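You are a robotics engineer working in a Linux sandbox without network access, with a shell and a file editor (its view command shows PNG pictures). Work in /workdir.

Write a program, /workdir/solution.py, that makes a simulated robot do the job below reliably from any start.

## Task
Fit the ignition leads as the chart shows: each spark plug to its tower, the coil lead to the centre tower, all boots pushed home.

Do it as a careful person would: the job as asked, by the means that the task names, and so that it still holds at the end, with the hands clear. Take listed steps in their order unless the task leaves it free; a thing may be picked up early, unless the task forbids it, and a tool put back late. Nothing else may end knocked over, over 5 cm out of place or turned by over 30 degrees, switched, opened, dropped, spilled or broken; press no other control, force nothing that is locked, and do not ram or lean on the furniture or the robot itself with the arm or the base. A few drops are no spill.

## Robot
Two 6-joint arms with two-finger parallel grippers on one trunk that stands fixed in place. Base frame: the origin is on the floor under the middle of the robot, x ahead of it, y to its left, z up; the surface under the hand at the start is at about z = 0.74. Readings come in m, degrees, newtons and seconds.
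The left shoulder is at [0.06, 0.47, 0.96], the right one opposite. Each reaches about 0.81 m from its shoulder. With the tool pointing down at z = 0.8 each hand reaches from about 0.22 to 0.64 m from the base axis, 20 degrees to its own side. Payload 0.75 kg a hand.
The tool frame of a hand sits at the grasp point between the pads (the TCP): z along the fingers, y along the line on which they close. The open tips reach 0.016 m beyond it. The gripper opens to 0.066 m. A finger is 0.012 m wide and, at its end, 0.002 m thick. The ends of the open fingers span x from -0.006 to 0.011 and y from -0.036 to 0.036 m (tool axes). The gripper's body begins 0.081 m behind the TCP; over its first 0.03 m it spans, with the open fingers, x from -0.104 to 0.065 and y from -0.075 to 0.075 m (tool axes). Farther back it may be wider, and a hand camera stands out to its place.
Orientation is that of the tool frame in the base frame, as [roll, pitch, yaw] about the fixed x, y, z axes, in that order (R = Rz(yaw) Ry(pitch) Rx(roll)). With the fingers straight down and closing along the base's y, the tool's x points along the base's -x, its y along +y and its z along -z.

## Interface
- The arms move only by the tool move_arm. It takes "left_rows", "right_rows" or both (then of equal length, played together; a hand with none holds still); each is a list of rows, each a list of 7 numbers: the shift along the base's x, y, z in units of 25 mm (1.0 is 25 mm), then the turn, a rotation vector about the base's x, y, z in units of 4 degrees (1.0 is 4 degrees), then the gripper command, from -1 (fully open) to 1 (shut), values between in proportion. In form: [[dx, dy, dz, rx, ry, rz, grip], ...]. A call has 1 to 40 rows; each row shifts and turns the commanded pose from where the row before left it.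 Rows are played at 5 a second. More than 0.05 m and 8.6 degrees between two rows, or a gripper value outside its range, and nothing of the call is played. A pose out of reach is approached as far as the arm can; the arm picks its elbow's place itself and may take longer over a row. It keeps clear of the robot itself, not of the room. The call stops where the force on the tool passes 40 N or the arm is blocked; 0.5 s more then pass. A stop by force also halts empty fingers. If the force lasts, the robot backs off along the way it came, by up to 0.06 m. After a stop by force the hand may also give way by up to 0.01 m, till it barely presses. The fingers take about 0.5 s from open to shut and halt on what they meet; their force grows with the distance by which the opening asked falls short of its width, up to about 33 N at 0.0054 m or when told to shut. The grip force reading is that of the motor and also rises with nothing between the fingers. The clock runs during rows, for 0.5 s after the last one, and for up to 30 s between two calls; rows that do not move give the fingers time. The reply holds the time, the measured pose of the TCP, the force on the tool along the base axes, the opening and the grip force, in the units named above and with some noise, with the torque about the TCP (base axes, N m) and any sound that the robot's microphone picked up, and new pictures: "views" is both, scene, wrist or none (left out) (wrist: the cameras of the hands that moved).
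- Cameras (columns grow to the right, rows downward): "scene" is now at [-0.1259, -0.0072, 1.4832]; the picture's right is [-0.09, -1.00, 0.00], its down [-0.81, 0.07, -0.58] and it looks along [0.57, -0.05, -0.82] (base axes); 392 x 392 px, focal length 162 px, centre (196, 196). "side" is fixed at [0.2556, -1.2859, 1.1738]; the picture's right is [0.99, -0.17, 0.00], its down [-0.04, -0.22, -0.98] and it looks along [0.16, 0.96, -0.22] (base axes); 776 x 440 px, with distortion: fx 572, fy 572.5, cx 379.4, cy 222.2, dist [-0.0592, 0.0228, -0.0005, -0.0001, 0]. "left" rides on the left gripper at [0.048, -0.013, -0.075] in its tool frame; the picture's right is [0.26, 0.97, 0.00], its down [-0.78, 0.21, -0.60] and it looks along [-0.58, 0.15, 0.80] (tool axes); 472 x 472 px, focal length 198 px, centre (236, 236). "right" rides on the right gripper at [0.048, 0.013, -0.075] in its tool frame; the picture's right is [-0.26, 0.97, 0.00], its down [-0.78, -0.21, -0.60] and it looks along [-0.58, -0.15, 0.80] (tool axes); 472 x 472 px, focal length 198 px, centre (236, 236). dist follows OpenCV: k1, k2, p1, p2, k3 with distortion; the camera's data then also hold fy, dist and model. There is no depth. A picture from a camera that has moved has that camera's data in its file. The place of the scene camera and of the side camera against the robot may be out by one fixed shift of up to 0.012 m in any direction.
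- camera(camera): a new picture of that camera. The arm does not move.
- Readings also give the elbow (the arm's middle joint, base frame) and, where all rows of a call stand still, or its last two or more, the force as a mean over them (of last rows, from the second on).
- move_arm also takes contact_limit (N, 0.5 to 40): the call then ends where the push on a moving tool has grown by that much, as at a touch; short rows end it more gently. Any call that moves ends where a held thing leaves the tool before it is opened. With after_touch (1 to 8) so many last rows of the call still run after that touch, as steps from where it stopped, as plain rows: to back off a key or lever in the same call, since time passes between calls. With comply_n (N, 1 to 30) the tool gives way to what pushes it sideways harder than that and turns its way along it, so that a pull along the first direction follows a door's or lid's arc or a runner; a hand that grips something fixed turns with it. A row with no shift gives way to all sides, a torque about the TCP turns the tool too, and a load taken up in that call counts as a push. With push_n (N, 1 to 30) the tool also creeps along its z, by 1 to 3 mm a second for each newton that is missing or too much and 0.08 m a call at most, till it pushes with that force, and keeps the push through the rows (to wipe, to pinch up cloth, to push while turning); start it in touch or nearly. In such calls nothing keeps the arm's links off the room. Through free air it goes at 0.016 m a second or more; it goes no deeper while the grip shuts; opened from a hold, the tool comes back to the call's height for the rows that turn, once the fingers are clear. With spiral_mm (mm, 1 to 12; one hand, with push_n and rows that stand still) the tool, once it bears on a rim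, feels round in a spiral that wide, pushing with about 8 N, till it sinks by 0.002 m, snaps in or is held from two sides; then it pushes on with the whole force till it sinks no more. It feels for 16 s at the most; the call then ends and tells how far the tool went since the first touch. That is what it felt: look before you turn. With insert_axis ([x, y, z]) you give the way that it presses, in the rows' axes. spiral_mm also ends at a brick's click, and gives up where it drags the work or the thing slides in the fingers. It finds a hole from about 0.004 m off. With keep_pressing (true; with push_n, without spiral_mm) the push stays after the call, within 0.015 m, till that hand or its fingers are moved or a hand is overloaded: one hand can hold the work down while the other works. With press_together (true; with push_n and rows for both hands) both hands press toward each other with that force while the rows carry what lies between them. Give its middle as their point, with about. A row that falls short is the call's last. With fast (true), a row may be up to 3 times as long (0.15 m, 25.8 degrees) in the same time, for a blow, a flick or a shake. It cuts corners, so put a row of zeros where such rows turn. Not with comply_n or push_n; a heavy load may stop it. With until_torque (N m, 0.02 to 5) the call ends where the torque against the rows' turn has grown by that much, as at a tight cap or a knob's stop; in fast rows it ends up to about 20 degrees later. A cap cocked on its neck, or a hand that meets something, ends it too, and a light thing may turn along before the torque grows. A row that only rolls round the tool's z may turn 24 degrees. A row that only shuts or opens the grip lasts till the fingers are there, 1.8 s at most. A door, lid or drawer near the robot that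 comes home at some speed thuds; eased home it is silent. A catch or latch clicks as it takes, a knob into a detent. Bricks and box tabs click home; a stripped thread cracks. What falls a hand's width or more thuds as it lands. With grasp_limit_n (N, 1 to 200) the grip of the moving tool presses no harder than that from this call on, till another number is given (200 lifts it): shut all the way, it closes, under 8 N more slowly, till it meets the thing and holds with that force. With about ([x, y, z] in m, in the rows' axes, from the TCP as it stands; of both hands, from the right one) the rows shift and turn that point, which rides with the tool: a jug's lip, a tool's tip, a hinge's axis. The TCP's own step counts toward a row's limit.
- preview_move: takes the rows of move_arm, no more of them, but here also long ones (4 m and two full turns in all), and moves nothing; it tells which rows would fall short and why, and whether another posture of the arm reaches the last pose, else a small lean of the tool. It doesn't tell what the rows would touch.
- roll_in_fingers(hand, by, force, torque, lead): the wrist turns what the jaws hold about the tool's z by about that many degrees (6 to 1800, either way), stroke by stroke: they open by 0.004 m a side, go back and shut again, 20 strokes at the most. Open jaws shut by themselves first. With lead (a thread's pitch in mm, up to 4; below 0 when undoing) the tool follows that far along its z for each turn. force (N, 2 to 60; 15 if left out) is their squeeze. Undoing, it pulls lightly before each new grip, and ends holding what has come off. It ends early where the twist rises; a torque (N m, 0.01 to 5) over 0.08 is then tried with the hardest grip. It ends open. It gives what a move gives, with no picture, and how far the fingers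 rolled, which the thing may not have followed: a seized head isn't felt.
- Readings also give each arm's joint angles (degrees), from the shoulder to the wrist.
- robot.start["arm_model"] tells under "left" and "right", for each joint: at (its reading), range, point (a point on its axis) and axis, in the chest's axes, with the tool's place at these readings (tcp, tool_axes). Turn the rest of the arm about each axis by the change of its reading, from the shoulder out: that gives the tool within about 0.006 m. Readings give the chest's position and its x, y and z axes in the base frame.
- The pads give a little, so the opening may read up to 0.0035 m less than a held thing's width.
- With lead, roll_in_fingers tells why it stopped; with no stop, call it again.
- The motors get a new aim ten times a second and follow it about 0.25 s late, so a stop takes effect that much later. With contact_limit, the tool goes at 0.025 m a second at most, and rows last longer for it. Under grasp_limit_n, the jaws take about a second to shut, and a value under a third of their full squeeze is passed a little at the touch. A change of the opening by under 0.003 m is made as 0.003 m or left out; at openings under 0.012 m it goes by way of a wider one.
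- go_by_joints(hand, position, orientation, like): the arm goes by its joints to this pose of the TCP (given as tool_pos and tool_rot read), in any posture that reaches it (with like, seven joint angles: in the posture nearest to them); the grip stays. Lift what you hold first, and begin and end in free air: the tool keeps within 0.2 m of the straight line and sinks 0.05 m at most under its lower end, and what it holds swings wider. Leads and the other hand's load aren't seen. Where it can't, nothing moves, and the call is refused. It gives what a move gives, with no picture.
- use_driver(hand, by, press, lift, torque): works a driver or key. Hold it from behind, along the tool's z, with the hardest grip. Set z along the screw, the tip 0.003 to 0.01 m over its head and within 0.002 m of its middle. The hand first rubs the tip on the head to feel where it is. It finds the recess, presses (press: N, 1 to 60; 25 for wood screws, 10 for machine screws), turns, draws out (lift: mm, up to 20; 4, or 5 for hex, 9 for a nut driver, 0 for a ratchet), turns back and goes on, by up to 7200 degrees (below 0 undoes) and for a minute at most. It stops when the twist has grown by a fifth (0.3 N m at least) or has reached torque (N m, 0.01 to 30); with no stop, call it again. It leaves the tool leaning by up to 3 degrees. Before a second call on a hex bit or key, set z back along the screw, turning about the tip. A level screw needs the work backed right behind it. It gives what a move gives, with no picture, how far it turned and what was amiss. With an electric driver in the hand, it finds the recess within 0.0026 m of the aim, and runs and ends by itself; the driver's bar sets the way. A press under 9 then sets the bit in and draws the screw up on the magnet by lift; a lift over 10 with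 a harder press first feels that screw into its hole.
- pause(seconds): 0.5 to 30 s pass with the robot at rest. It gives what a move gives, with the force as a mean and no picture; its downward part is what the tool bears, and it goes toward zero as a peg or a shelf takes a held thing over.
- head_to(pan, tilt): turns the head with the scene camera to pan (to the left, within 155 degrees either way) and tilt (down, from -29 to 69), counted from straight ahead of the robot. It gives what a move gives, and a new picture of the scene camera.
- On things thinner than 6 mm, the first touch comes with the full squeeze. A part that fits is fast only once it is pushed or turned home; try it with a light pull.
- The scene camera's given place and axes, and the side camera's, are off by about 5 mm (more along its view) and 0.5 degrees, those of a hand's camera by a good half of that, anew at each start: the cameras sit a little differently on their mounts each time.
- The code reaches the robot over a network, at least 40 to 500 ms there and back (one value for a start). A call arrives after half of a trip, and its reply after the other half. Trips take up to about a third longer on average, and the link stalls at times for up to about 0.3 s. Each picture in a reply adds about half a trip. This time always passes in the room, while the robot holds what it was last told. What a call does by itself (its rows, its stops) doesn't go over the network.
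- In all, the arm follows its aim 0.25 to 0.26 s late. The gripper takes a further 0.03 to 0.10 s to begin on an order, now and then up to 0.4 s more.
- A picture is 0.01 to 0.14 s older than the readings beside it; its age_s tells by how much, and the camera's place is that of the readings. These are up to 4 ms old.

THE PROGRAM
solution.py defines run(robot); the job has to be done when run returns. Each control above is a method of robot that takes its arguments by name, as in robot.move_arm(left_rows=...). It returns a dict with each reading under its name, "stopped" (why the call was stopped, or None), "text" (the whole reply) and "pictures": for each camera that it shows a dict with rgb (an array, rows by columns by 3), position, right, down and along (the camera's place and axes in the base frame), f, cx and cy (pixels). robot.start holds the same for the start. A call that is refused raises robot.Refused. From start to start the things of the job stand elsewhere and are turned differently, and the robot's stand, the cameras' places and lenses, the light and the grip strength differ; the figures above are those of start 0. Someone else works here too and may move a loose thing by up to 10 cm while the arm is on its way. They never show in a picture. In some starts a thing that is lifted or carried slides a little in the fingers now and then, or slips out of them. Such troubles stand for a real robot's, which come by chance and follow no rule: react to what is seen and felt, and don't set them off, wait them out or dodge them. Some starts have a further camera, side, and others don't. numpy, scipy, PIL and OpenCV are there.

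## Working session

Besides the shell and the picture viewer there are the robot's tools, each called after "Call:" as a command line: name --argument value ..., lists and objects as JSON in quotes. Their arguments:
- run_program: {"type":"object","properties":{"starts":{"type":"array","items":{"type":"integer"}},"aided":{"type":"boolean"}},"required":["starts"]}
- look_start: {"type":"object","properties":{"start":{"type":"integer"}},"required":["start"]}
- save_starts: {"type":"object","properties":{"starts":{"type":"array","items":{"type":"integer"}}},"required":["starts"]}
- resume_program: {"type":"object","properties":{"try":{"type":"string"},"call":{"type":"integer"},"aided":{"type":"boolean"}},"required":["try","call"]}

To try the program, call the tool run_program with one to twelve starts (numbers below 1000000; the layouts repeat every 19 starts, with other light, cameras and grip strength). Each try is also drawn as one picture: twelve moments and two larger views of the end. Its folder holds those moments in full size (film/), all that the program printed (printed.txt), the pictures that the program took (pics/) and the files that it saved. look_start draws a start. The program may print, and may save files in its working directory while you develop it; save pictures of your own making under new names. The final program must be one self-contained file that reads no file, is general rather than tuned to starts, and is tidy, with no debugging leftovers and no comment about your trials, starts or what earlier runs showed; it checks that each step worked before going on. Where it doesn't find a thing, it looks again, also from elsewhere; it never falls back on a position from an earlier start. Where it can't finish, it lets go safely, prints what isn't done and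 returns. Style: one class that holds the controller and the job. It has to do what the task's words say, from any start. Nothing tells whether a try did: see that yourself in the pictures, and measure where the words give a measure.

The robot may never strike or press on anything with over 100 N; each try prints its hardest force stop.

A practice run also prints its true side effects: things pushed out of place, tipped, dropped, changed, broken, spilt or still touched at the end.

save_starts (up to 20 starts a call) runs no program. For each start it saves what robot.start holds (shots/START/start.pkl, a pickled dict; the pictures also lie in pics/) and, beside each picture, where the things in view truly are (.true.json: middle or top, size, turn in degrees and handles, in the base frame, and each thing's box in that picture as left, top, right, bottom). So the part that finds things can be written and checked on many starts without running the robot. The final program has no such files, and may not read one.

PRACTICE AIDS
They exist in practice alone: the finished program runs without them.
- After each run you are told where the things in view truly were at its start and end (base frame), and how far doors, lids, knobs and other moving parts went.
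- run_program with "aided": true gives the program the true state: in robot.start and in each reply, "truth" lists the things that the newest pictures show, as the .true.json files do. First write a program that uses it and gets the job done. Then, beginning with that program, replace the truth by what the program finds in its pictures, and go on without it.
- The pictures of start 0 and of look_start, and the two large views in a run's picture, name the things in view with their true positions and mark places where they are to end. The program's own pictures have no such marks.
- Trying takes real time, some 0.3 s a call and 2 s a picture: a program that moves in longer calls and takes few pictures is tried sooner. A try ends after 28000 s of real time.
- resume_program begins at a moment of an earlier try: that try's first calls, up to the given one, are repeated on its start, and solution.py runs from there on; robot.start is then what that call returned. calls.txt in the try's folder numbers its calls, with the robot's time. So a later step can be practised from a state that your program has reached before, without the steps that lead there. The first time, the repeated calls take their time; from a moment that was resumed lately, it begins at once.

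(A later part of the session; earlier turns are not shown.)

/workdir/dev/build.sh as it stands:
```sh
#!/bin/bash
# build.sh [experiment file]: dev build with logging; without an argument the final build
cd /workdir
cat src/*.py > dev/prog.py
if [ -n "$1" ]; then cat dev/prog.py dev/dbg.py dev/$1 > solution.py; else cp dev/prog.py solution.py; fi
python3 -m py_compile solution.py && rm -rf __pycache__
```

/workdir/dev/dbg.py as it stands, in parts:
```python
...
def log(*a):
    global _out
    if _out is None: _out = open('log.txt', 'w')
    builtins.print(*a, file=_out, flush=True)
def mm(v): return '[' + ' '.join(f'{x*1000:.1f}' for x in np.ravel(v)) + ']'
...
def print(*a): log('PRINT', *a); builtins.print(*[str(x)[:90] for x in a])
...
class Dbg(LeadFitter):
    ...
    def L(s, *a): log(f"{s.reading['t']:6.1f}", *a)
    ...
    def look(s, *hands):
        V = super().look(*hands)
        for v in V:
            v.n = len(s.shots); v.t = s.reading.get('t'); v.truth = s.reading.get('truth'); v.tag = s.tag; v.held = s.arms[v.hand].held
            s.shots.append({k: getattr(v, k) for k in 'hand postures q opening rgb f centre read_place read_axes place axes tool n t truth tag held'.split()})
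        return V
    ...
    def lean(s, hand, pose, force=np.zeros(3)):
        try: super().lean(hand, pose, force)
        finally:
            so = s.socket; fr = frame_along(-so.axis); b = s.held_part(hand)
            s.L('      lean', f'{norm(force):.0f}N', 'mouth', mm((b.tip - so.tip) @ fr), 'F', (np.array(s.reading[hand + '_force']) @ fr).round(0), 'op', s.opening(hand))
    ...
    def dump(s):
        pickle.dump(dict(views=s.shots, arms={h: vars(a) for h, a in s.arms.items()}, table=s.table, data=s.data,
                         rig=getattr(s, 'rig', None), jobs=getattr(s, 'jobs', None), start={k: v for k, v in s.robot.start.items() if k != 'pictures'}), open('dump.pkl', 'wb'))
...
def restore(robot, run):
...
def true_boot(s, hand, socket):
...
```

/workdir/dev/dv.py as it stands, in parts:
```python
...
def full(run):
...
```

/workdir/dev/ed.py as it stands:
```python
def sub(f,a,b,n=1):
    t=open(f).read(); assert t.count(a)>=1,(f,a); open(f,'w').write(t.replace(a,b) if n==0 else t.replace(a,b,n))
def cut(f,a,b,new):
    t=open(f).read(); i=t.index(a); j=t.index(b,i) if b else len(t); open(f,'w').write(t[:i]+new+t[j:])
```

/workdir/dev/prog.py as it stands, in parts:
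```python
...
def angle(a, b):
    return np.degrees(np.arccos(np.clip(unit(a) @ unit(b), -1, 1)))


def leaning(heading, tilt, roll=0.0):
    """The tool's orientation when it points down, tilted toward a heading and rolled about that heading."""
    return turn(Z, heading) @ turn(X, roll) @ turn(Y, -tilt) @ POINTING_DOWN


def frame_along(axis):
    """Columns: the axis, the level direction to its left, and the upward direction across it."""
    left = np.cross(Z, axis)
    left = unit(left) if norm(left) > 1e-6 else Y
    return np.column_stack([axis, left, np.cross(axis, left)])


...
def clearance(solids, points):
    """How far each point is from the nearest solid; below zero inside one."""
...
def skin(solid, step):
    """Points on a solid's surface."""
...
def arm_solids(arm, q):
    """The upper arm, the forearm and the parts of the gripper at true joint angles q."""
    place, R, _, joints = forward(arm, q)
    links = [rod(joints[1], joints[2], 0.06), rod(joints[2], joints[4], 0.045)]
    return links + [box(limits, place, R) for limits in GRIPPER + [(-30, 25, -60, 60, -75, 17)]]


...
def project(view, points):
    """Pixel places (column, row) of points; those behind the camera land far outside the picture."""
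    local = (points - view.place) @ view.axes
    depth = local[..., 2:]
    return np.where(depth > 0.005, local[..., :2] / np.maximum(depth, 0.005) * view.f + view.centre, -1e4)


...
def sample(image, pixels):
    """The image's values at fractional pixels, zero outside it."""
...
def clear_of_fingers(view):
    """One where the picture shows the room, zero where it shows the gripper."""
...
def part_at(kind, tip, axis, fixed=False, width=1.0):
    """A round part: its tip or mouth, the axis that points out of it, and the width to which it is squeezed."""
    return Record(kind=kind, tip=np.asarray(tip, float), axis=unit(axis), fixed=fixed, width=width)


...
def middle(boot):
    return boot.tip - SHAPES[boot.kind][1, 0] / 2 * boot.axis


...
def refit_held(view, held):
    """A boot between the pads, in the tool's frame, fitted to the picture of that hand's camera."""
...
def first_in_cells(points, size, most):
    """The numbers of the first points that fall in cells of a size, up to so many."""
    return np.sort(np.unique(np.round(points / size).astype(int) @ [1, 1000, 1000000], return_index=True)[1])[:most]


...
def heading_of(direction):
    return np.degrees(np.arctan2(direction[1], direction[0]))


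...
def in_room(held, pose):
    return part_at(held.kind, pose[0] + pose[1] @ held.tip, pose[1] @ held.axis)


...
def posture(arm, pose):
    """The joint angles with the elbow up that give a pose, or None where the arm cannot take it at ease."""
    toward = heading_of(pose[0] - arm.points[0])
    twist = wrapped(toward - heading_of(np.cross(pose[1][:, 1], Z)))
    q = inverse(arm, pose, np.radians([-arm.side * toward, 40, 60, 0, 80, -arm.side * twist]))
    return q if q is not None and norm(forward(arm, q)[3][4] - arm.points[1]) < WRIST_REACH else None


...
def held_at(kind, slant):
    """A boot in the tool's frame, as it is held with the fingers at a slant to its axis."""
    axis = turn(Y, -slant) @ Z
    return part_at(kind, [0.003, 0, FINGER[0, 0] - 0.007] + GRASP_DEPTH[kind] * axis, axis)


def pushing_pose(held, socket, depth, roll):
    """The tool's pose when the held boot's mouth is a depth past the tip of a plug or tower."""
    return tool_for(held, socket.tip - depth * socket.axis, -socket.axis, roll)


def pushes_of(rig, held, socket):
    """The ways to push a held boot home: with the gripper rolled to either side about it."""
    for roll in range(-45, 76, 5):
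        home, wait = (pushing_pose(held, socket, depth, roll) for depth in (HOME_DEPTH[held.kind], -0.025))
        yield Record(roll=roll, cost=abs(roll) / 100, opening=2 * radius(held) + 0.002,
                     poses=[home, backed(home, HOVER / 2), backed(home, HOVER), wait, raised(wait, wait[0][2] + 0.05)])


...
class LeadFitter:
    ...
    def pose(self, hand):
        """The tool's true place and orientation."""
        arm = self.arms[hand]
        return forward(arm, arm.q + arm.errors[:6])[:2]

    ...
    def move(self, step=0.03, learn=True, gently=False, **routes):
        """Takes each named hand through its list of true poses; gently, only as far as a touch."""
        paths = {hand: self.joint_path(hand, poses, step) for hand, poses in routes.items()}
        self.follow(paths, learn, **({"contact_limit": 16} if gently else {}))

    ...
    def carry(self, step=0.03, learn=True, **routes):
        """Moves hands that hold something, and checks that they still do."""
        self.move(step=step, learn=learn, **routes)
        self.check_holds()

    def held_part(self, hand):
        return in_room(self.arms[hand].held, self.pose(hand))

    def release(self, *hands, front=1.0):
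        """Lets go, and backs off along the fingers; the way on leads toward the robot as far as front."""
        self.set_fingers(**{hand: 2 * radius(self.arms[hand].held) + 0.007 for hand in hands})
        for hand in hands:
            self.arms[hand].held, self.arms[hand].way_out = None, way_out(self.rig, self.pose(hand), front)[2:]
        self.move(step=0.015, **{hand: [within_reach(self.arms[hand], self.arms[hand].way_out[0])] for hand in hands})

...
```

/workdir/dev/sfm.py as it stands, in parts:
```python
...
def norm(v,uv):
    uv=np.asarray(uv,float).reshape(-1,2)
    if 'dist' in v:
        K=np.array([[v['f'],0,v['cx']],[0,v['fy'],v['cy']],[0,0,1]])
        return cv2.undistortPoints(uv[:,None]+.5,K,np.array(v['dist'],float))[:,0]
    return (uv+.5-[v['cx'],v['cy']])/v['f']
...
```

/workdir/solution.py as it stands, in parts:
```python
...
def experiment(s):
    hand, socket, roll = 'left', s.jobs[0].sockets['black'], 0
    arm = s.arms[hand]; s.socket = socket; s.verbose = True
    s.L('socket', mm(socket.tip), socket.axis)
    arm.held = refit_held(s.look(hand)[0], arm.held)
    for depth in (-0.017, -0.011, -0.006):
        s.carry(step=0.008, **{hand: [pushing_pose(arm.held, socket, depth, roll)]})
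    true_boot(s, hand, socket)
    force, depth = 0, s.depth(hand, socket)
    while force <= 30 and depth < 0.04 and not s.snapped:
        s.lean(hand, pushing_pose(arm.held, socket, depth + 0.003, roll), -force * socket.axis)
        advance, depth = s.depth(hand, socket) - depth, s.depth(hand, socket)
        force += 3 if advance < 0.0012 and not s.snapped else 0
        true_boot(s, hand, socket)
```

View /workdir/v/a.png

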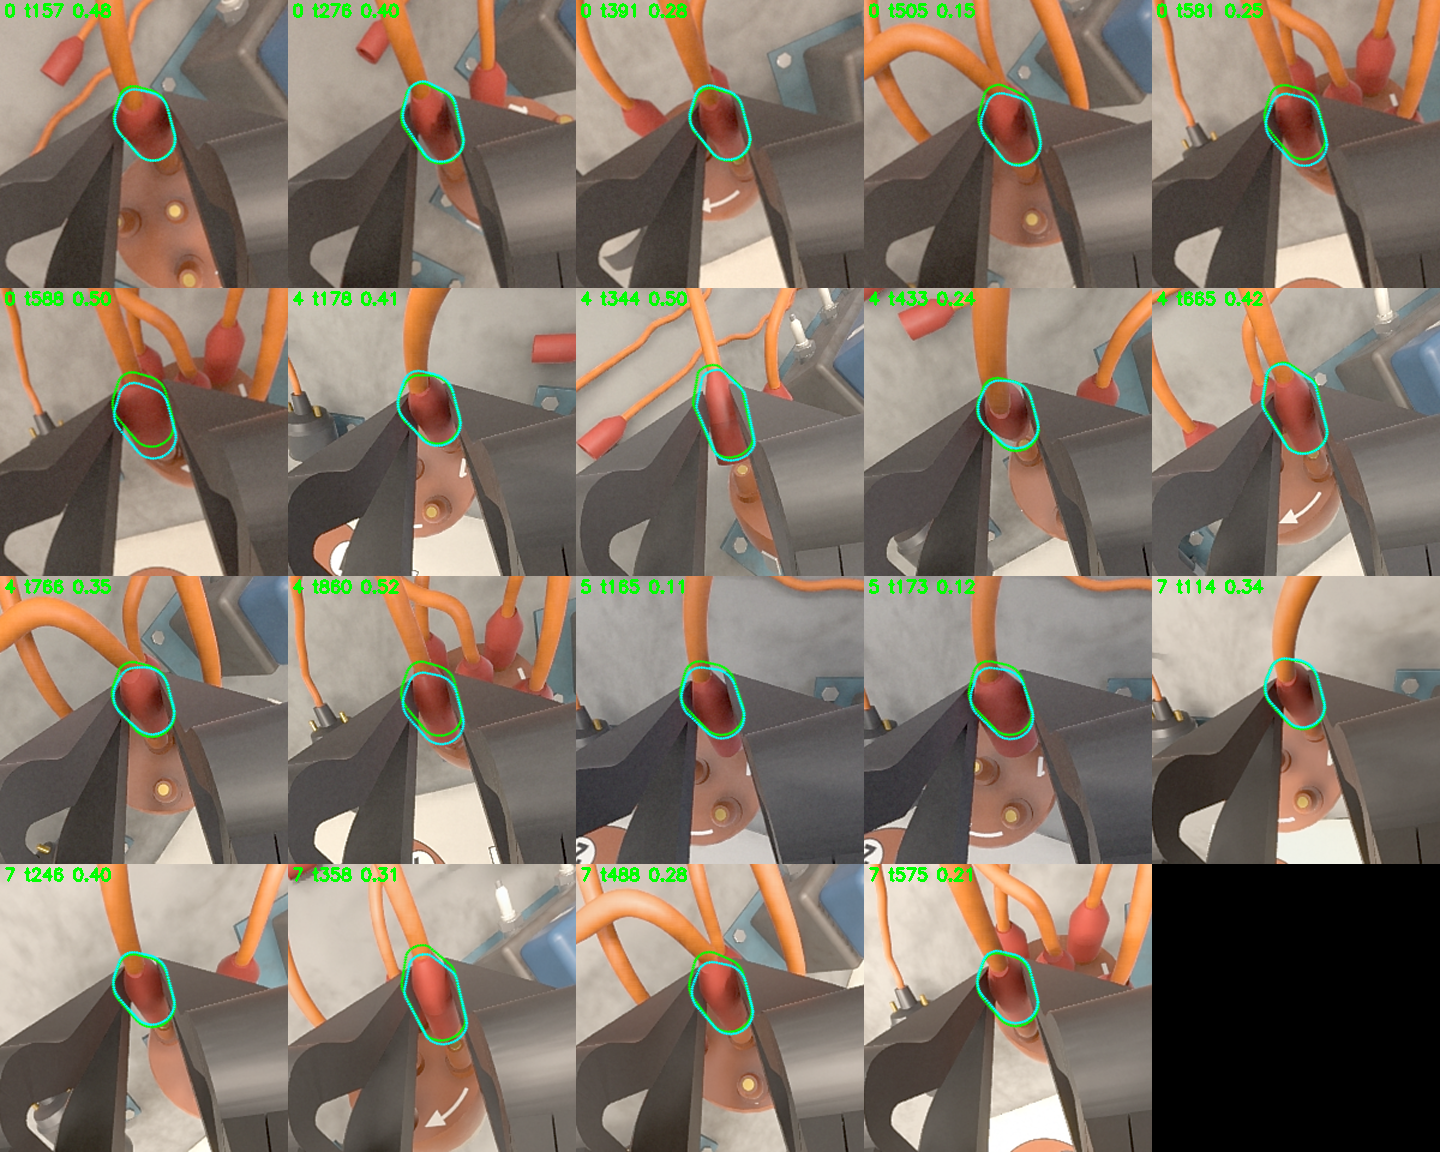

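```bash
cd /workdir
cat src/c_pictures.py | sed -n 1,75p; cat > dev/t.py <<'E'
from dv import *
for run in ('010_start4','010_start5','010_start7','011_start0','011_start4','011_start5','011_start7'):
    s,V=full(run); p=s.jobs[0].sockets['black']; t=s.jobs[3].sockets['red']
    print(run, p.tip, 'el %.1f h %.1f'%(np.degrees(np.arcsin(p.axis[2])),heading_of(-p.axis)), t.tip,'el %.1f h %.1f'%(np.degrees(np.arcsin(t.axis[2])),heading_of(-t.axis)), round(s.table,4))
E
python3 dev/t.py
```

```text
def clear_of_fingers(view):
    """One where the picture shows the room, zero where it shows the gripper."""
    free = np.ones(view.rgb.shape[:2], np.float32)
    corners = np.array([(x, y + view.opening / 2, z) for z, *sides in FINGER for x, y in product(sides[:2], sides[2:])])
    for side in (1, -1):
        local = (view.tool[0] + corners * [1, side, 1] @ view.tool[1].T - view.place) @ view.axes
        pixels = np.int32(local[:, :2] / np.maximum(local[:, 2:], 0.002) * view.f + view.centre)
        for first in range(0, len(corners) - 4, 4):
            cv2.fillConvexPoly(free, cv2.convexHull(pixels[first:first + 8]), 0)
    free[int(0.94 * len(free)):] = 0
    return cv2.erode(free, np.ones((7, 7)))


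def disc(size):
    return cv2.getStructuringElement(cv2.MORPH_ELLIPSE, (size, size))


def redness(colour):
    return (colour[..., 0] - colour[..., 1]) / (colour[..., 0] + colour[..., 1] + 0.05)


def clear_of(view, solids):
    """One where the picture shows none of the solids."""
    free = np.ones(view.rgb.shape[:2], np.float32)
    for solid in solids:
        pixels = project(view, skin(solid, max(0.02, solid.half.max() / 15)))
        pixels = np.int32(pixels[np.abs(pixels).max(1) < 5000])
        if len(pixels):
            cv2.fillConvexPoly(free, cv2.convexHull(pixels), 0)
    return cv2.erode(free, np.ones((5, 5)))


def weighed(image, weight):
    return np.dstack([image * weight, weight]).astype(np.float32)


def agreement(views, images, points, doubt=1.0, guess=0.0):
    """The mean of weighed images at points; doubt counts as so many more views that show the guess."""
    total = np.array([guess * doubt, doubt], np.float32)
    for view, image in zip(views, images):
        total = total + sample(image, project(view, points))
    return total[..., 0] / total[..., 1]


def brass_spots(view):
    """The middles of small bright spots on a red-brown ground."""
    lift = cv2.morphologyEx(cv2.GaussianBlur(view.colour[..., 1], (0, 0), 0.7), cv2.MORPH_TOPHAT, disc(17))
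    ground = cv2.morphologyEx(redness(view.colour), cv2.MORPH_CLOSE, disc(17))
    core = (lift > 0.45 * cv2.dilate(lift, disc(9))) & (lift > 0.15) & (ground > 0.2) & (view.free > 0)
    _, _, stats, middles = cv2.connectedComponentsWithStats(core.astype(np.uint8))
    sizes = stats[:, 2:4]
    return middles[(stats[:, 4] >= 4) & (sizes.max(1) < 18) & (stats[:, 4] > 0.45 * sizes.max(1) ** 2)]


def nearest_spots(views, spots, points):
    """For each view and point, the way in pixels from the point's picture to the nearest spot."""
    pixels = [project(view, points) for view in views]
    return np.array([own[cKDTree(own).query(at)[1]] - at for own, at in zip(spots, pixels)])


def find_cap(views):
    """The distributor cap: its axis, its centre tower's tip and those of the ring; None if it isn't seen."""
    seen = [(view, spots) for view in views for spots in [brass_spots(view)] if len(spots)]
    points = [np.zeros((0, 3))]
    for (a, spots_a), (b, spots_b) in combinations(seen, 2):
        along_a, along_b = rays(a, spots_a)[:, None], rays(b, spots_b)[None]
        meeting, apart, reach = meeting_points(a.place, along_a, b.place, along_b)
        points.append(meeting[(apart < 0.002) & (reach > 0.05) & (reach < 0.5) & ((along_a * along_b).sum(-1) < 0.98)])
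    points = np.concatenate(points)
    if len(points) < 5:
        return None
    views, spots = zip(*seen)
    support = ramp(norm(nearest_spots(views, spots, points), axis=-1), 2.5, 0.5).sum(0)
010_start4 [0.454  0.2138 0.8207] el 23.0 h 0.9 [ 0.5104 -0.2157  0.8657] el 45.9 h 1.0 0.7415
010_start5 [0.4549 0.2104 0.8202] el 22.7 h 0.1 [ 0.506  -0.2188  0.8652] el 44.2 h 0.2 0.7418
010_start7 [0.4618 0.2071 0.8148] el 22.9 h -0.5 [ 0.5111 -0.2225  0.8577] el 46.5 h -3.2 0.7364
011_start0 [0.4542 0.2088 0.8181] el 23.7 h -0.5 [ 0.5011 -0.2215  0.8607] el 45.2 h -1.9 0.7389
011_start4 [0.4539 0.2139 0.8198] el 22.8 h 0.9 [ 0.5106 -0.2153  0.8649] el 44.5 h 1.6 0.7408
011_start5 [0.4548 0.2101 0.8198] el 22.5 h -0.0 [ 0.5061 -0.219   0.8653] el 44.7 h -0.2 0.7418
011_start7 [0.4621 0.207  0.8156] el 23.2 h -0.5 [ 0.5103 -0.2224  0.8592] el 45.8 h -0.6 0.7368
```

```bash
cd /workdir && cat > dev/x5.py <<'E'
RUN='011_start0'
def run(robot):
    s = restore(robot, RUN)
    try: experiment(s)
    except Exception: log(traceback.format_exc()); builtins.print(traceback.format_exc()[-400:])
    finally: s.dump()
def trial(s, hand, socket, roll, aside, vision, gain, until=0.0205):
    arm = s.arms[hand]; fr = frame_along(-socket.axis)
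    arm.held = refit_held(s.look(hand)[0], arm.held)
    aim = part_at('plug', socket.tip + fr[:, 1:] @ aside, socket.axis); s.socket = socket
    for depth in (-0.017, -0.011, -0.006):
        s.carry(step=0.008, **{hand: [pushing_pose(arm.held, aim, depth, roll)]})
    force, depth, trim, out = 0, s.depth(hand, socket), np.zeros(2), []
    while force <= 24 and depth < until and not s.snapped:
        s.lean(hand, pushing_pose(arm.held, aim, depth + 0.003, roll), fr @ np.r_[force, trim])
        advance, depth = s.depth(hand, socket) - depth, s.depth(hand, socket)
        out.append(f'{depth*1000:.0f}:{force}')
        if advance < 0.0012 and not s.snapped:
            force += 3
            if depth < 0.007:
                if force > 7: break
            elif vision:
                arm.held = refit_held(s.look(hand)[0], arm.held)
                boot = s.held_part(hand); depth = s.depth(hand, socket)
                off = (boot.tip - depth / 2 * boot.axis - socket.tip) @ fr[:, 1:]
                aim = part_at('plug', socket.tip + fr[:, 1:] @ off, socket.axis)
                s.L('         aim', mm(off), f'slant {angle(arm.held.axis, Z):.1f}')
        trim = np.clip(trim + gain * (pushing_pose(arm.held, aim, depth, roll)[0] - s.pose(hand)[0]) @ fr[:, 1:], -6, 6)
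    s.L('TRIAL', mm(aside), 'vision', vision, 'gain', gain, ' '.join(out[4:]), 'trim', trim.round(1))
    true_boot(s, hand, socket)
    arm.way = np.zeros(6); s.lean(hand, s.pose(hand))
    s.move(step=0.006, learn=False, **{hand: [pushing_pose(arm.held, aim, -0.025, roll)]})
def experiment(s):
    hand, socket, roll = 'left', s.jobs[0].sockets['black'], 0
    for aside in ((0, 0), (0, -0.0015), (0, 0.004), (0.003, 0.001), (-0.003, 0.001)):
        for vision, gain in ((0, 0), (1, 0), (1, 1000)):
            trial(s, hand, socket, roll, np.array(aside), vision, gain)
E
dev/build.sh x5.py
```

```text
(no output)
```

Call:
resume_program --try "011_start0" --call 107 --aided true

```text
start 0: the program ran to its end; ended at 427 s after 295 calls; force stops 0; side effects: ig lead a is still touched; picture: runs/013_start0/film.png
truly, at the start (base frame, m): plug lead middle [0.322, 0.073, 0.745]; plug boot middle [0.337, 0.343, 0.749], turned -3.0 degrees; tower boot middle [0.308, -0.189, 0.75], turned 177.0 degrees; plug lead middle [0.446, -0.1, 0.745]; plug boot middle [0.454, 0.17, 0.749], turned -2.0 degrees; tower boot middle [0.438, -0.362, 0.75], turned 178.0 degrees; plug lead middle [0.478, 0.061, 0.745]; plug boot middle [0.48, 0.332, 0.749], turned 0.0 degrees; tower boot middle [0.476, -0.201, 0.75], turned 180.0 degrees; plug lead middle [0.402, 0.092, 0.745]; plug boot middle [0.387, 0.362, 0.749], turned 3.0 degrees; tower boot middle [0.416, -0.169, 0.75], turned -177.0 degrees; coil lead middle [0.444, -0.413, 0.753]; tower boot middle [0.352, -0.38, 0.75], turned 88.0 degrees
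truly, at the end (base frame, m): plug lead middle [0.322, 0.073, 0.745]; plug boot middle [0.337, 0.343, 0.749], turned -3.0 degrees; tower boot middle [0.308, -0.189, 0.75], turned 177.0 degrees; plug lead middle [0.444, -0.1, 0.745]; plug boot middle [0.453, 0.17, 0.749], turned -6.0 degrees; tower boot middle [0.438, -0.362, 0.75], turned 178.0 degrees; plug lead middle [0.37, 0.002, 0.879]; plug boot middle [0.406, 0.209, 0.839], turned -135.0 degrees; tower boot middle [0.484, -0.196, 0.85], turned 148.0 degrees; plug lead middle [0.402, 0.092, 0.745]; plug boot middle [0.387, 0.362, 0.749], turned 3.0 degrees; tower boot middle [0.416, -0.169, 0.75], turned -178.0 degrees; coil lead middle [0.444, -0.413, 0.753]; tower boot middle [0.352, -0.38, 0.75], turned 88.0 degrees
```

```bash
cd /workdir && grep -h "TRIAL\|true\|reply\|Error" runs/013_start0/log.txt | tr -s ' ' | cut -c1-170
```

```text
 194.7 TRIAL [0.0 0.0] vision 0 gain 0 10:0 13:0 14:0 14:0 15:3 16:6 16:9 18:12 19:12 19:15 20:18 21:21 trim [0. 0.]
 195.5 true [-7.3 1.1 -1.2] yaw -135.0 tilt 70 slip [-0.2] slant 78.3 f0.65
 211.4 TRIAL [0.0 0.0] vision 1 gain 0 7:0 9:3 10:3 14:6 17:6 20:6 21:6 trim [0. 0.]
 212.2 true [-6.4 1.2 -0.8] yaw -134.0 tilt 67 slip [0.2] slant 77.5 f0.59
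 228.9 TRIAL [0.0 0.0] vision 1 gain 1000 7:0 8:0 10:3 11:3 17:6 20:6 22:6 trim [-1.6 -0.8]
 229.7 true [-5.5 1.2 -0.4] yaw -134.0 tilt 66 slip [0.0] slant 79.8 f0.65
 245.0 TRIAL [0.0 -1.5] vision 0 gain 0 7:0 8:0 9:0 10:3 11:3 15:6 17:6 21:6 trim [0. 0.]
 245.8 true [-6.4 1.2 -0.8] yaw -133.0 tilt 67 slip [0.1] slant 81.0 f0.64
 255.6 TRIAL [0.0 -1.5] vision 1 gain 0 2:6 trim [0. 0.]
 256.4 true [-21.3 3.0 -1.8] yaw -135.0 tilt 66 slip [-0.0] slant 82.3 f0.69
 273.4 TRIAL [0.0 -1.5] vision 1 gain 1000 5:0 7:0 7:0 8:3 10:3 13:3 14:3 17:6 20:6 21:6 trim [ 0.6 -1.2]
 274.1 true [-6.4 1.2 -0.8] yaw -132.0 tilt 68 slip [0.2] slant 86.1 f0.75
 290.3 TRIAL [0.0 4.0] vision 0 gain 0 9:0 10:0 12:0 14:0 15:0 16:3 17:6 20:6 22:6 trim [0. 0.]
 291.0 true [-5.9 1.2 0.6] yaw -135.0 tilt 66 slip [0.1] slant 86.0 f0.76
 307.1 TRIAL [0.0 4.0] vision 1 gain 0 11:0 14:0 15:0 16:0 18:3 19:3 22:6 trim [0. 0.]
 307.9 true [-6.8 1.2 0.2] yaw -135.0 tilt 66 slip [0.1] slant 86.5 f0.68
 324.7 TRIAL [0.0 4.0] vision 1 gain 1000 6:0 7:0 8:0 9:0 13:3 15:3 15:3 21:6 trim [-2. 2.2]
 325.4 true [-6.8 1.2 0.2] yaw -133.0 tilt 66 slip [-0.0] slant 87.3 f0.71
 340.6 TRIAL [3.0 1.0] vision 0 gain 0 11:0 13:0 15:0 15:0 17:3 19:3 20:3 22:3 trim [0. 0.]
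 341.3 true [-6.8 1.2 0.2] yaw -134.0 tilt 66 slip [-0.1] slant 88.1 f0.71
 359.5 TRIAL [3.0 1.0] vision 1 gain 0 7:0 8:0 9:0 11:3 13:3 15:3 16:3 17:6 19:6 21:6 trim [0. 0.]
 360.3 true [-7.7 1.1 -0.3] yaw -134.0 tilt 66 slip [0.1] slant 88.4 f0.78
 375.5 TRIAL [3.0 1.0] vision 1 gain 1000 10:0 13:3 16:3 16:3 19:6 22:6 trim [ 3.7 -0.7]
 376.2 true [-6.8 1.2 0.2] yaw -134.0 tilt 66 slip [-0.0] slant 90.2 f0.75
 390.2 TRIAL [-3.0 1.0] vision 0 gain 0 7:3 9:3 10:3 15:6 18:6 21:6 trim [0. 0.]
 391.0 true [-6.8 1.2 0.2] yaw -134.0 tilt 66 slip [-0.1] slant 90.6 f0.75
 406.2 TRIAL [-3.0 1.0] vision 1 gain 0 8:0 11:3 14:3 16:3 18:3 20:3 21:3 trim [0. 0.]
 406.9 true [-6.8 1.2 0.2] yaw -134.0 tilt 67 slip [0.0] slant 91.5 f0.74
 423.1 TRIAL [-3.0 1.0] vision 1 gain 1000 6:3 8:3 9:3 9:6 16:9 19:9 22:9 trim [-5.5 -1.3]
 423.8 true [-6.3 1.2 1.5] yaw -137.0 tilt 63 slip [-0.4] slant 94.8 f0.76
```

```bash
cd /workdir && python3 - <<'E'
import sys; sys.path.insert(0,'dev')
from ed import *
cut('dev/x5.py',"    arm.way = np.zeros(6); s.lean",None,'''    for f in (15, 20, 25):
        s.lean(hand, pushing_pose(arm.held, aim, s.depth(hand, socket) + 0.003, roll), fr @ np.r_[f, trim]); true_boot(s, hand, socket)
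    arm.way = np.zeros(6); s.lean(hand, s.pose(hand)); true_boot(s, hand, socket)
    s.release(hand); true_boot(s, hand, socket)
def experiment(s):
    hand, socket, roll = 'left', s.jobs[0].sockets['black'], 0
    trial(s, hand, socket, roll, np.zeros(2), 1, 0, 0.04)
''')
sub('dev/x5.py','force <= 24','force <= 30')
E
dev/build.sh x5.py
```

```text
(no output)
```

Call:
resume_program --try "011_start0" --call 107 --aided true

```text
start 0: the program ran to its end; ended at 212 s after 41 calls; force stops 0; side effects: none; picture: runs/014_start0/film.png
truly, at the start (base frame, m): plug lead middle [0.322, 0.073, 0.745]; plug boot middle [0.337, 0.343, 0.749], turned -3.0 degrees; tower boot middle [0.308, -0.189, 0.75], turned 177.0 degrees; plug lead middle [0.446, -0.1, 0.745]; plug boot middle [0.454, 0.17, 0.749], turned -2.0 degrees; tower boot middle [0.438, -0.362, 0.75], turned 178.0 degrees; plug lead middle [0.478, 0.061, 0.745]; plug boot middle [0.48, 0.332, 0.749], turned 0.0 degrees; tower boot middle [0.476, -0.201, 0.75], turned 180.0 degrees; plug lead middle [0.402, 0.092, 0.745]; plug boot middle [0.387, 0.362, 0.749], turned 3.0 degrees; tower boot middle [0.416, -0.169, 0.75], turned -177.0 degrees; coil lead middle [0.444, -0.413, 0.753]; tower boot middle [0.352, -0.38, 0.75], turned 88.0 degrees
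truly, at the end (base frame, m): plug lead middle [0.322, 0.073, 0.745]; plug boot middle [0.337, 0.343, 0.749], turned -3.0 degrees; tower boot middle [0.308, -0.189, 0.75], turned 177.0 degrees; plug lead middle [0.444, -0.1, 0.745]; plug boot middle [0.453, 0.17, 0.749], turned -6.0 degrees; tower boot middle [0.438, -0.362, 0.75], turned 178.0 degrees; plug lead middle [0.394, 0.006, 0.869]; plug boot middle [0.457, 0.21, 0.817], turned -140.0 degrees; tower boot middle [0.484, -0.196, 0.849], turned 148.0 degrees; plug lead middle [0.402, 0.092, 0.745]; plug boot middle [0.387, 0.362, 0.749], turned 3.0 degrees; tower boot middle [0.416, -0.169, 0.75], turned -178.0 degrees; coil lead middle [0.444, -0.413, 0.753]; tower boot middle [0.352, -0.38, 0.75], turned 88.0 degrees
```

```bash
cd /workdir && cat runs/014_start0/log.txt | tr -s ' ' | cut -c1-170
```

```text
 183.4 lean 0N mouth [-2.4 1.0 0.1] F [-5. 2. -3.] op 0.0174
 184.2 lean 0N mouth [0.3 0.3 -0.6] F [-5. 3. -1.] op 0.0174
 184.9 lean 0N mouth [3.4 0.1 0.2] F [-5. 3. -2.] op 0.0174
 185.7 lean 0N mouth [6.0 0.5 -0.3] F [-5. 3. -1.] op 0.0174
 186.4 lean 0N mouth [8.4 0.3 -0.3] F [-5. 3. -1.] op 0.0174
 187.2 lean 0N mouth [10.7 -0.0 0.1] F [-7. 3. -0.] op 0.0174
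 187.9 lean 0N mouth [13.1 -0.5 -0.3] F [-6. 1. -0.] op 0.017
 188.7 lean 0N mouth [14.1 -0.8 -0.8] F [-10. 3. -0.] op 0.017
 189.5 aim [-0.6 0.7] slant 78.6
 190.3 lean 3N mouth [15.8 -0.9 0.6] F [-11. 4. -1.] op 0.017
 191.0 lean 3N mouth [17.5 -1.3 0.2] F [-14. 4. 0.] op 0.017
 191.8 lean 3N mouth [18.8 -1.0 -0.1] F [-13. 4. -0.] op 0.017
 192.5 lean 3N mouth [19.7 -0.9 0.1] F [-13. 4. -1.] op 0.017
 193.3 aim [-0.8 1.2] slant 81.3
 194.2 lean 6N mouth [21.6 -0.8 1.2] F [-15. 3. 0.] op 0.017
 194.9 lean 6N mouth [22.3 -0.8 1.0] F [-18. 4. -0.] op 0.017
 195.7 aim [-0.8 1.3] slant 82.4
 196.5 lean 9N mouth [22.9 -0.9 1.3] F [-21. 3. 0.] op 0.017
 197.3 aim [-0.8 1.4] slant 82.8
 198.2 lean 12N mouth [23.8 -0.7 1.4] F [-22. 4. -0.] op 0.017
 198.9 aim [-0.8 1.4] slant 83.3
 199.7 lean 15N mouth [24.5 -0.8 1.5] F [-24. 3. -0.] op 0.017
 200.5 aim [-0.8 1.3] slant 83.8
 201.3 lean 18N mouth [26.3 -0.9 1.0] F [-25. 4. -0.] op 0.017
 202.1 [reply] None ['heard: snap']
 202.1 lean 18N mouth [29.0 -0.9 1.2] F [-25. 4. -1.] op 0.017
 202.1 TRIAL [0.0 0.0] vision 1 gain 0 8:0 11:0 13:0 14:0 16:3 17:3 19:3 20:3 22:6 22:6 23:9 24:12 24:15 26:18 29:18 trim [0. 0.]
 202.8 true [0.8 1.2 0.2] yaw -140.0 tilt 65 slip [-0.1] slant 84.0 f0.67
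 203.6 lean 15N mouth [29.9 -0.8 0.9] F [-25. 5. -0.] op 0.017
 204.4 true [1.7 1.2 0.6] yaw -141.0 tilt 65 slip [0.2] slant 84.2 f0.63
 205.3 lean 20N mouth [31.7 -0.5 0.7] F [-25. -0. 3.] op 0.017
 206.1 true [3.0 1.2 0.1] yaw -140.0 tilt 65 slip [0.1] slant 85.4 f0.61
 206.8 lean 25N mouth [32.0 -0.5 0.7] F [-37. 3. -1.] op 0.017
 207.6 true [3.0 1.2 0.1] yaw -140.0 tilt 65 slip [0.2] slant 84.7 f0.63
 208.4 lean 0N mouth [31.4 -0.4 0.5] F [-2. 0. 7.] op 0.017
 209.2 true [3.0 1.2 0.1] yaw -140.0 tilt 65 slip [0.1] slant 87.7 f0.65
 211.3 release l at [474 209 868] err [-0.9 1.2 -4.5] [ 0.2 0.4 -0.2] F [-6. 3. -0.] op 0.0248
 212.1 true [3.0 1.2 0.1] yaw -140.0 tilt 65
```

```bash
cd /workdir
cat src/b_geom.py | grep -v "^$" | sed -n 1,175p
```

```text
# ---------------------------------------------------------------------------------------------- geometry
def unit(v):
    v = np.asarray(v, float)
    return v / np.maximum(norm(v, axis=-1, keepdims=True), 1e-12)
def spin(vector):
    """The rotation matrix of a rotation vector."""
    return cv2.Rodrigues(np.asarray(vector, float))[0]
def spin_between(start, end):
    """The rotation vector that takes one orientation to another."""
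    return Rotation.from_matrix(end @ start.T).as_rotvec()
def turn(axis, degrees):
    return spin(unit(axis) * np.radians(degrees))
def angle(a, b):
    return np.degrees(np.arccos(np.clip(unit(a) @ unit(b), -1, 1)))
def leaning(heading, tilt, roll=0.0):
    """The tool's orientation when it points down, tilted toward a heading and rolled about that heading."""
    return turn(Z, heading) @ turn(X, roll) @ turn(Y, -tilt) @ POINTING_DOWN
def frame_along(axis):
    """Columns: the axis, the level direction to its left, and the upward direction across it."""
    left = np.cross(Z, axis)
    left = unit(left) if norm(left) > 1e-6 else Y
    return np.column_stack([axis, left, np.cross(axis, left)])
def between(start, end, share):
    """The pose at a share of the way from one pose to another."""
    return start[0] + share * (end[0] - start[0]), spin(share * spin_between(start[1], end[1])) @ start[1]
def box_points(low, high, step):
    spans = (np.arange(a, b, step, dtype=np.float32) for a, b in zip(low, high))
    return np.stack(np.meshgrid(*spans, indexing="ij"), -1)
def ramp(values, low, high):
    return np.clip((values - low) / (high - low), 0, 1)
# ------------------------------------------------------------------------------------------------ solids
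def box(limits, place=np.zeros(3), frame=np.eye(3)):
    """A box from its least and greatest x, y and z, in millimetres, in a frame."""
    low, high = np.reshape(limits, (3, 2)).T / 1000
    return Record(centre=place + frame @ (low + high) / 2, frame=frame, half=(high - low) / 2, round=False)
def rod(start, end, radius):
    half = np.array([norm(end - start) / 2, radius, radius])
    return Record(centre=(start + end) / 2, frame=frame_along(unit(end - start)), half=half, round=True)
def clearance(solids, points):
    """How far each point is from the nearest solid; below zero inside one."""
    least = np.ones(np.shape(points)[:-1])
    for solid in solids:
        local = np.abs((points - solid.centre) @ solid.frame)
        if solid.round:
            local = np.stack([local[..., 0], norm(local[..., 1:], axis=-1)], -1)
        beyond = local - solid.half[:local.shape[-1]]
        least = np.minimum(least, norm(np.maximum(beyond, 0), axis=-1) + np.minimum(beyond.max(-1), 0))
    return least
def skin(solid, step):
    """Points on a solid's surface."""
    counts = np.ceil(2 * solid.half / step).astype(int) + 1
    cube = np.stack(np.meshgrid(*(np.linspace(-1, 1, count) for count in counts)), -1).reshape(-1, 3)
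    cube = cube[np.abs(cube).max(1) == 1]
    if solid.round:
        cube[:, 1:] = unit(cube[:, 1:]) * np.abs(cube[:, 1:]).max(1, keepdims=True)
    return solid.centre + cube * solid.half @ solid.frame.T
# -------------------------------------------------------------------------------------------- kinematics
def forward(arm, q):
    """The tool's place and orientation at joint angles q, the arm's Jacobian, and the places of its joints."""
    R, shift, axes, points = np.eye(3), np.zeros(3), [], []
    for axis, point, change in zip(arm.axes, arm.points, q - arm.rest):
        axes.append(R @ axis)
        points.append(R @ point + shift)
        step = spin(axis * change)
        shift = shift + R @ (point - step @ point)
        R = R @ step
    place = R @ arm.tool[0] + shift
    jacobian = np.vstack([np.cross(axes, place - np.array(points)).T, np.transpose(axes)])
    return place, R @ arm.tool[1], jacobian, points
def inverse(arm, pose, q):
    """The joint angles near q that give a pose, or None where the arm cannot take it."""
    for _ in range(40):
        place, R, jacobian, _ = forward(arm, q)
        error = np.r_[pose[0] - place, spin_between(R, pose[1])]
        if norm(error) < 1e-5:
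            return q if np.all((q > arm.limits[:, 0]) & (q < arm.limits[:, 1])) else None
        step = np.linalg.solve(jacobian.T @ jacobian + 1e-7 * np.eye(6), jacobian.T @ error)
        q = q + step * min(1.0, 0.4 / np.abs(step).max())
    return None
def arm_solids(arm, q):
    """The upper arm, the forearm and the parts of the gripper at true joint angles q."""
    place, R, _, joints = forward(arm, q)
    links = [rod(joints[1], joints[2], 0.06), rod(joints[2], joints[4], 0.045)]
    return links + [box(limits, place, R) for limits in GRIPPER + [(-30, 25, -60, 60, -75, 17)]]
def camera_pose(arm, view, errors):
    """Where a hand's camera truly was, given the errors of the six joint readings and of the camera's mount."""
    read, true = forward(arm, view.q), forward(arm, view.q + errors[:6])
    twist = true[1] @ read[1].T
    place = view.read_place + view.read_axes @ errors[6:9]
    return true[0] + twist @ (place - read[0]), twist @ view.read_axes @ spin(errors[9:])
# ----------------------------------------------------------------------------------------------- cameras
def project(view, points):
    """Pixel places (column, row) of points; those behind the camera land far outside the picture."""
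    local = (points - view.place) @ view.axes
    depth = local[..., 2:]
    return np.where(depth > 0.005, local[..., :2] / np.maximum(depth, 0.005) * view.f + view.centre, -1e4)
def sight_lines(view, pixels):
    """Unit directions of pixels in the camera's own axes."""
    flat = (np.asarray(pixels, float) - view.centre) / view.f
    return unit(np.concatenate([flat, np.ones_like(flat[..., :1])], -1))
def rays(view, pixels):
    return sight_lines(view, pixels) @ view.axes.T
def sample(image, pixels):
    """The image's values at fractional pixels, zero outside it."""
    flat = np.asarray(pixels, np.float32).reshape(-1, 2)
    padded = np.zeros((-(-max(len(flat), 1) // 1024) * 1024, 2), np.float32)
    padded[:len(flat)] = flat
    values = cv2.remap(image, padded.reshape(-1, 1024, 2), None, cv2.INTER_LINEAR)
    return values.reshape(-1, *image.shape[2:])[:len(flat)].reshape(*np.shape(pixels)[:-1], *image.shape[2:])
def meeting_points(start_a, along_a, start_b, along_b):
    """Where pairs of rays pass closest, how far apart they pass, and the lesser distance along them."""
    cosine, gap = (along_a * along_b).sum(-1), start_b - start_a
    on_a, on_b = (gap * along_a).sum(-1), (gap * along_b).sum(-1)
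    spread = np.maximum(1 - cosine ** 2, 1e-9)
    reach_a, reach_b = (on_a - cosine * on_b) / spread, (cosine * on_a - on_b) / spread
    a, b = start_a + reach_a[..., None] * along_a, start_b + reach_b[..., None] * along_b
    return (a + b) / 2, norm(a - b, axis=-1), np.minimum(reach_a, reach_b)
def epipolar_errors(gap, along_a, along_b):
    """By what angle pairs of rays, which start a gap apart, fail to meet."""
    normal_a, normal_b = np.cross(gap, along_a), np.cross(gap, along_b)
    return (normal_a * along_b).sum(-1) / np.sqrt((normal_a ** 2 + normal_b ** 2).sum(-1) + 1e-12)
def find_features(view):
    grey = cv2.cvtColor(view.rgb, cv2.COLOR_RGB2GRAY)
    free = cv2.erode(view.free, np.ones((9, 9))).astype(np.uint8)
    points, descriptions = cv2.SIFT_create(1500, contrastThreshold=0.01).detectAndCompute(grey, free)
    if len(points) < 2:
        return np.zeros((0, 3)), np.zeros((0, 128))
    pixels = np.array([point.pt for point in points]) - 0.25
    return sight_lines(view, pixels), np.sqrt(descriptions / descriptions.sum(1, keepdims=True))
def match_features(a, b, tolerance):
    """Sight lines of the features that two views share, as far as their present poses allow within an angle."""
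    (lines_a, looks_a), (lines_b, looks_b) = a.features, b.features
    if min(len(lines_a), len(lines_b)) < 2 or norm(b.place - a.place) < 0.025:
        return np.zeros((0, 3)), np.zeros((0, 3))
    distance = 2 - 2 * looks_a @ looks_b.T
    best, nearest = distance.argmin(1), np.partition(distance, 1, axis=1)
    good = (nearest[:, 0] < 0.55 * nearest[:, 1]) & (distance.argmin(0)[best] == np.arange(len(best)))
    errors = epipolar_errors(b.place - a.place, lines_a @ a.axes.T, lines_b[best] @ b.axes.T)
    good &= np.abs(errors) < np.radians(tolerance)
    return lines_a[good], lines_b[best[good]]
```

```bash
cd /workdir && sed -n 76,154p src/c_pictures.py | grep -v "^$"
```

```text
    tips = []
    for k in np.argsort(-support):
        if len(tips) < 25 and support[k] > 2 and all(norm(points[k] - points[tip]) > 0.012 for tip in tips):
            tips.append(k)
    best, best_support = None, 0
    for centre in tips:
        near = [tip for tip in tips if abs(norm(points[tip] - points[centre]) - TOWER_RING) < 0.005]
        for a, b in combinations(near, 2):
            first, second = points[a] - points[centre], points[b] - points[centre]
            if abs(angle(first, second) - 90) < 10:
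                R = Rotation.align_vectors([first, second], [Y, Z])[0].as_matrix()
                pattern = points[centre] + TOWER_RING * np.array([0 * X, Y, Z, -Y, -Z]) @ R.T
                votes = ramp(norm(nearest_spots(views, spots, pattern), axis=-1), 4, 1).sum(0)
                if votes.min() > 1.5 and votes.sum() > best_support:
                    best, best_support = (points[centre], R), votes.sum()
    if best is None:
        return None
    def pattern(trial):
        return best[0] + trial[:3] + trial[6] * np.array([0 * X, Y, Z, -Y, -Z]) @ (spin(trial[3:6]) @ best[1]).T
    def misses(trial):
        return nearest_spots(views, spots, pattern(trial)).ravel()
    fit = least_squares(misses, np.r_[np.zeros(6), TOWER_RING], loss="arctan", x_scale=[1] * 3 + [30] * 3 + [1]).x
    tips, axis = pattern(fit), (spin(fit[3:6]) @ best[1])[:, 0]
    return Record(centre=tips[0], ring=tips[1:], axis=axis * np.sign(axis[2]))
def plug_axis(yaw):
    """The direction in which a plug stands out of a head that is turned by yaw."""
    return turn(Z, yaw) @ turn(Y, PLUG_RISE) @ -X
def find_plug_row(views, cap):
    """The rough places of the four plug tips, from left to right, and their axis; None if they aren't seen."""
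    step, low = 0.003, cap.centre + [-0.14, 0.05, -0.09]
    grid = box_points(low, low + [0.2, 0.52, 0.1], step)
    lifts = [cv2.morphologyEx(view.colour.min(2), cv2.MORPH_TOPHAT, disc(21)) for view in views]
    white = agreement(views, [weighed(ramp(lift, 0.1, 0.6), view.free) for view, lift in zip(views, lifts)], grid)
    best, best_score = None, 0.3
    for yaw in range(-15, 16, 2):
        axis, row = plug_axis(yaw), turn(Z, yaw) @ Y * PLUG_PITCH
        up = frame_along(axis)[:, 2]
        def at(*shifts):
            return sum(ndimage.shift(white, -np.round(shift / step), order=0) for shift in shifts) / len(shifts)
        beside = (side * 0.016 - axis * 0.015 for side in (up, -up, unit(row), -unit(row)))
        single = at(*(-axis * depth for depth in (0.01, 0.018, 0.026))) - 0.5 * at(axis * 0.01, *beside)
        score = sum(ndimage.shift(single, np.round(k * row / step), order=0) for k in range(4)) / 4
        if score.max() > best_score:
            first = grid.reshape(-1, 3)[score.argmax()]
            best, best_score = Record(tips=first - np.arange(4)[:, None] * row, axis=axis), score.max()
    return best
def model_rig(plugs, cap, table, bench_points):
    """The bench and what is bolted to it, as solids and as points on their skin."""
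    left = unit((plugs[0].tip - plugs[-1].tip) * [1, 1, 0])
    frame = np.column_stack([np.cross(left, Z), left, Z])
    head, post = (np.r_[point[:2], table] for point in (np.mean([plug.tip for plug in plugs], 0), cap.centre))
    on_top = bench_points[np.abs(bench_points[:, 2] - table) < 0.003]
    edge = np.quantile((on_top - head) @ frame[:, 0], 0.002)
    coil = [post + frame @ [x, -0.145, 0.04] for x in (0.008, 0.038, 0.137)]
    rig = Record(
        frame=frame, head=head, edge=edge, centre=(plugs[0].tip[1] + cap.centre[1]) / 2, travel=table + TRAVEL_HEIGHT,
        coil=part_at("coil", coil[1], frame[:, 0], fixed=True), stand=box(STAND),
        bench=box((1000 * edge, 700, -700, 600, -40, 0), head, frame),
        dark=[box(limits, head, frame) for limits in HEAD] + [box(limits, post, frame) for limits in PLATES]
        + [rod(*coil[:2], 0.014), rod(*coil[1:], 0.029)],
        cap=[rod(cap.centre - 0.023 * cap.axis, cap.centre - 0.085 * cap.axis, 0.049)]
        + [rod(tip - near * cap.axis, tip - far * cap.axis, radius)
           for tip in (cap.centre, *cap.ring) for near, far, radius in ((-0.003, 0.003, 0.004), (0.003, 0.023, 0.0065))],
        plugs=[rod(plug.tip - near * plug.axis, plug.tip - far * plug.axis, radius)
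               for plug in plugs for near, far, radius in ((0, 0.034, 0.006), (0.034, 0.056, 0.012))])
    rig.skin = np.vstack([skin(solid, 0.004) for solid in rig.cap + rig.plugs] + [skin(solid, 0.008) for solid in rig.dark])
    rig.stand_skin = skin(box((100, *STAND[1:])), 0.015)
    return rig
```

```bash
cd /workdir && cat > dev/t.py <<'E'
from dv import *
s,V=full('011_start7'); L=s.stocks[-1][1]
print([ (len(l.course), l.course[:,2].max().round(3), l.course[:,0].min().round(3)) for l in L])
arcs=np.vstack([l.course for l in L]); A=s.arms['left']; B=s.arms['right']; v0=V[0]
cam=((v0.place-v0.tool[0])@v0.tool[1], v0.tool[1].T@v0.axes)
pts=[];shows=[]
for job in s.jobs:
    for slant in (50,65,80):
        for p in pushes_of(s.rig,held_at('red',slant),job.sockets['red']):
            if p.roll in (-20,0,30,60):
                for pose in p.poses[::2]:
                    q=posture(B,pose)
                    if q is not None: pts.append(np.vstack([skin(o,.03) for o in arm_solids(B,q)[1:]]))
    shows.append(middle(in_room(held_at('red',slant),p.poses[-1])))
pts=np.vstack(pts); pts=pts[first_in_cells(pts,.01,10**6)]; shows=np.array(shows); print(shows, len(pts))
c=s.jobs[3].sockets['red'].tip; res=[]
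for h,t,r,x,y,z in product((-60,-75,-90,-105),(10,25,40),(-20,0,20),(.36,.39,.42,.45),(-.09,-.06,-.03,0,.03),(.2,.23,.26)):
    pose=np.array([x,y,s.table+z]),leaning(h,t,r)
    v=Record(place=pose[0]+pose[1]@cam[0],axes=pose[1]@cam[1],f=v0.f,centre=v0.centre)
    u=project(v,shows)
    if u.min()<40 or u.max()>430 or sample(clear_of_fingers(v0),u).min()<1: continue
    q=posture(A,pose)
    if q is None: continue
    S=arm_solids(A,q)[1:]; g=clearance(S,pts).min(); ga=clearance(S,arcs).min()
    if g>.02 and ga>.015:
        d=shows.mean(0)-v.place; res.append((norm(d),h,t,r,x,y,z,g,ga,heading_of(d),np.degrees(np.arcsin(-d[2]/norm(d))),*u.mean(0)))
for r in sorted(res)[:14]: print(np.round(r,3).tolist())
E
python3 dev/t.py
```

```text
[(51, np.float64(0.874), np.float64(0.391)), (51, np.float64(0.884), np.float64(0.355)), (51, np.float64(0.923), np.float64(0.293)), (51, np.float64(0.95), np.float64(0.294)), (30, np.float64(0.925), np.float64(0.402))]
[[ 0.4664 -0.1987  0.921 ]
 [ 0.466  -0.2452  0.9211]
 [ 0.4997 -0.199   0.9535]
 [ 0.4829 -0.2221  0.9373]
 [ 0.4993 -0.2455  0.9535]] 19775
[0.244, -60.0, 40.0, -20.0, 0.39, -0.09, 0.2, 0.02, 0.03, -56.077, 6.7, 220.266, 266.216]
[0.254, -60.0, 40.0, 20.0, 0.42, -0.06, 0.2, 0.022, 0.022, -61.433, 4.587, 187.696, 263.937]
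[0.255, -60.0, 40.0, 0.0, 0.42, -0.06, 0.2, 0.024, 0.04, -63.315, 5.857, 188.161, 256.585]
[0.256, -60.0, 40.0, -20.0, 0.42, -0.06, 0.2, 0.024, 0.053, -65.513, 6.397, 191.082, 249.892]
[0.257, -75.0, 40.0, -20.0, 0.36, -0.09, 0.2, 0.033, 0.026, -55.167, 6.358, 269.516, 295.879]
[0.261, -60.0, 40.0, -20.0, 0.42, -0.06, 0.23, 0.021, 0.079, -65.513, 12.966, 203.916, 230.24]
[0.262, -60.0, 40.0, -20.0, 0.36, -0.09, 0.2, 0.039, 0.018, -50.589, 6.242, 236.087, 277.404]
[0.262, -75.0, 40.0, -20.0, 0.36, -0.09, 0.23, 0.028, 0.05, -55.167, 12.889, 279.963, 274.173]
[0.262, -60.0, 25.0, 20.0, 0.39, -0.06, 0.2, 0.032, 0.029, -54.136, 8.575, 200.557, 299.716]
[0.263, -60.0, 25.0, 0.0, 0.39, -0.06, 0.2, 0.026, 0.034, -57.485, 10.099, 200.673, 299.803]
[0.263, -60.0, 25.0, -20.0, 0.39, -0.06, 0.2, 0.025, 0.046, -61.171, 10.384, 200.676, 299.934]
[0.263, -90.0, 40.0, -20.0, 0.39, -0.06, 0.2, 0.021, 0.046, -68.638, 6.226, 274.272, 299.248]
[0.263, -75.0, 25.0, 0.0, 0.39, -0.06, 0.2, 0.024, 0.04, -61.669, 10.079, 239.597, 305.282]
[0.265, -60.0, 25.0, 20.0, 0.36, -0.09, 0.23, 0.021, 0.02, -44.729, 15.099, 228.913, 268.857]
```

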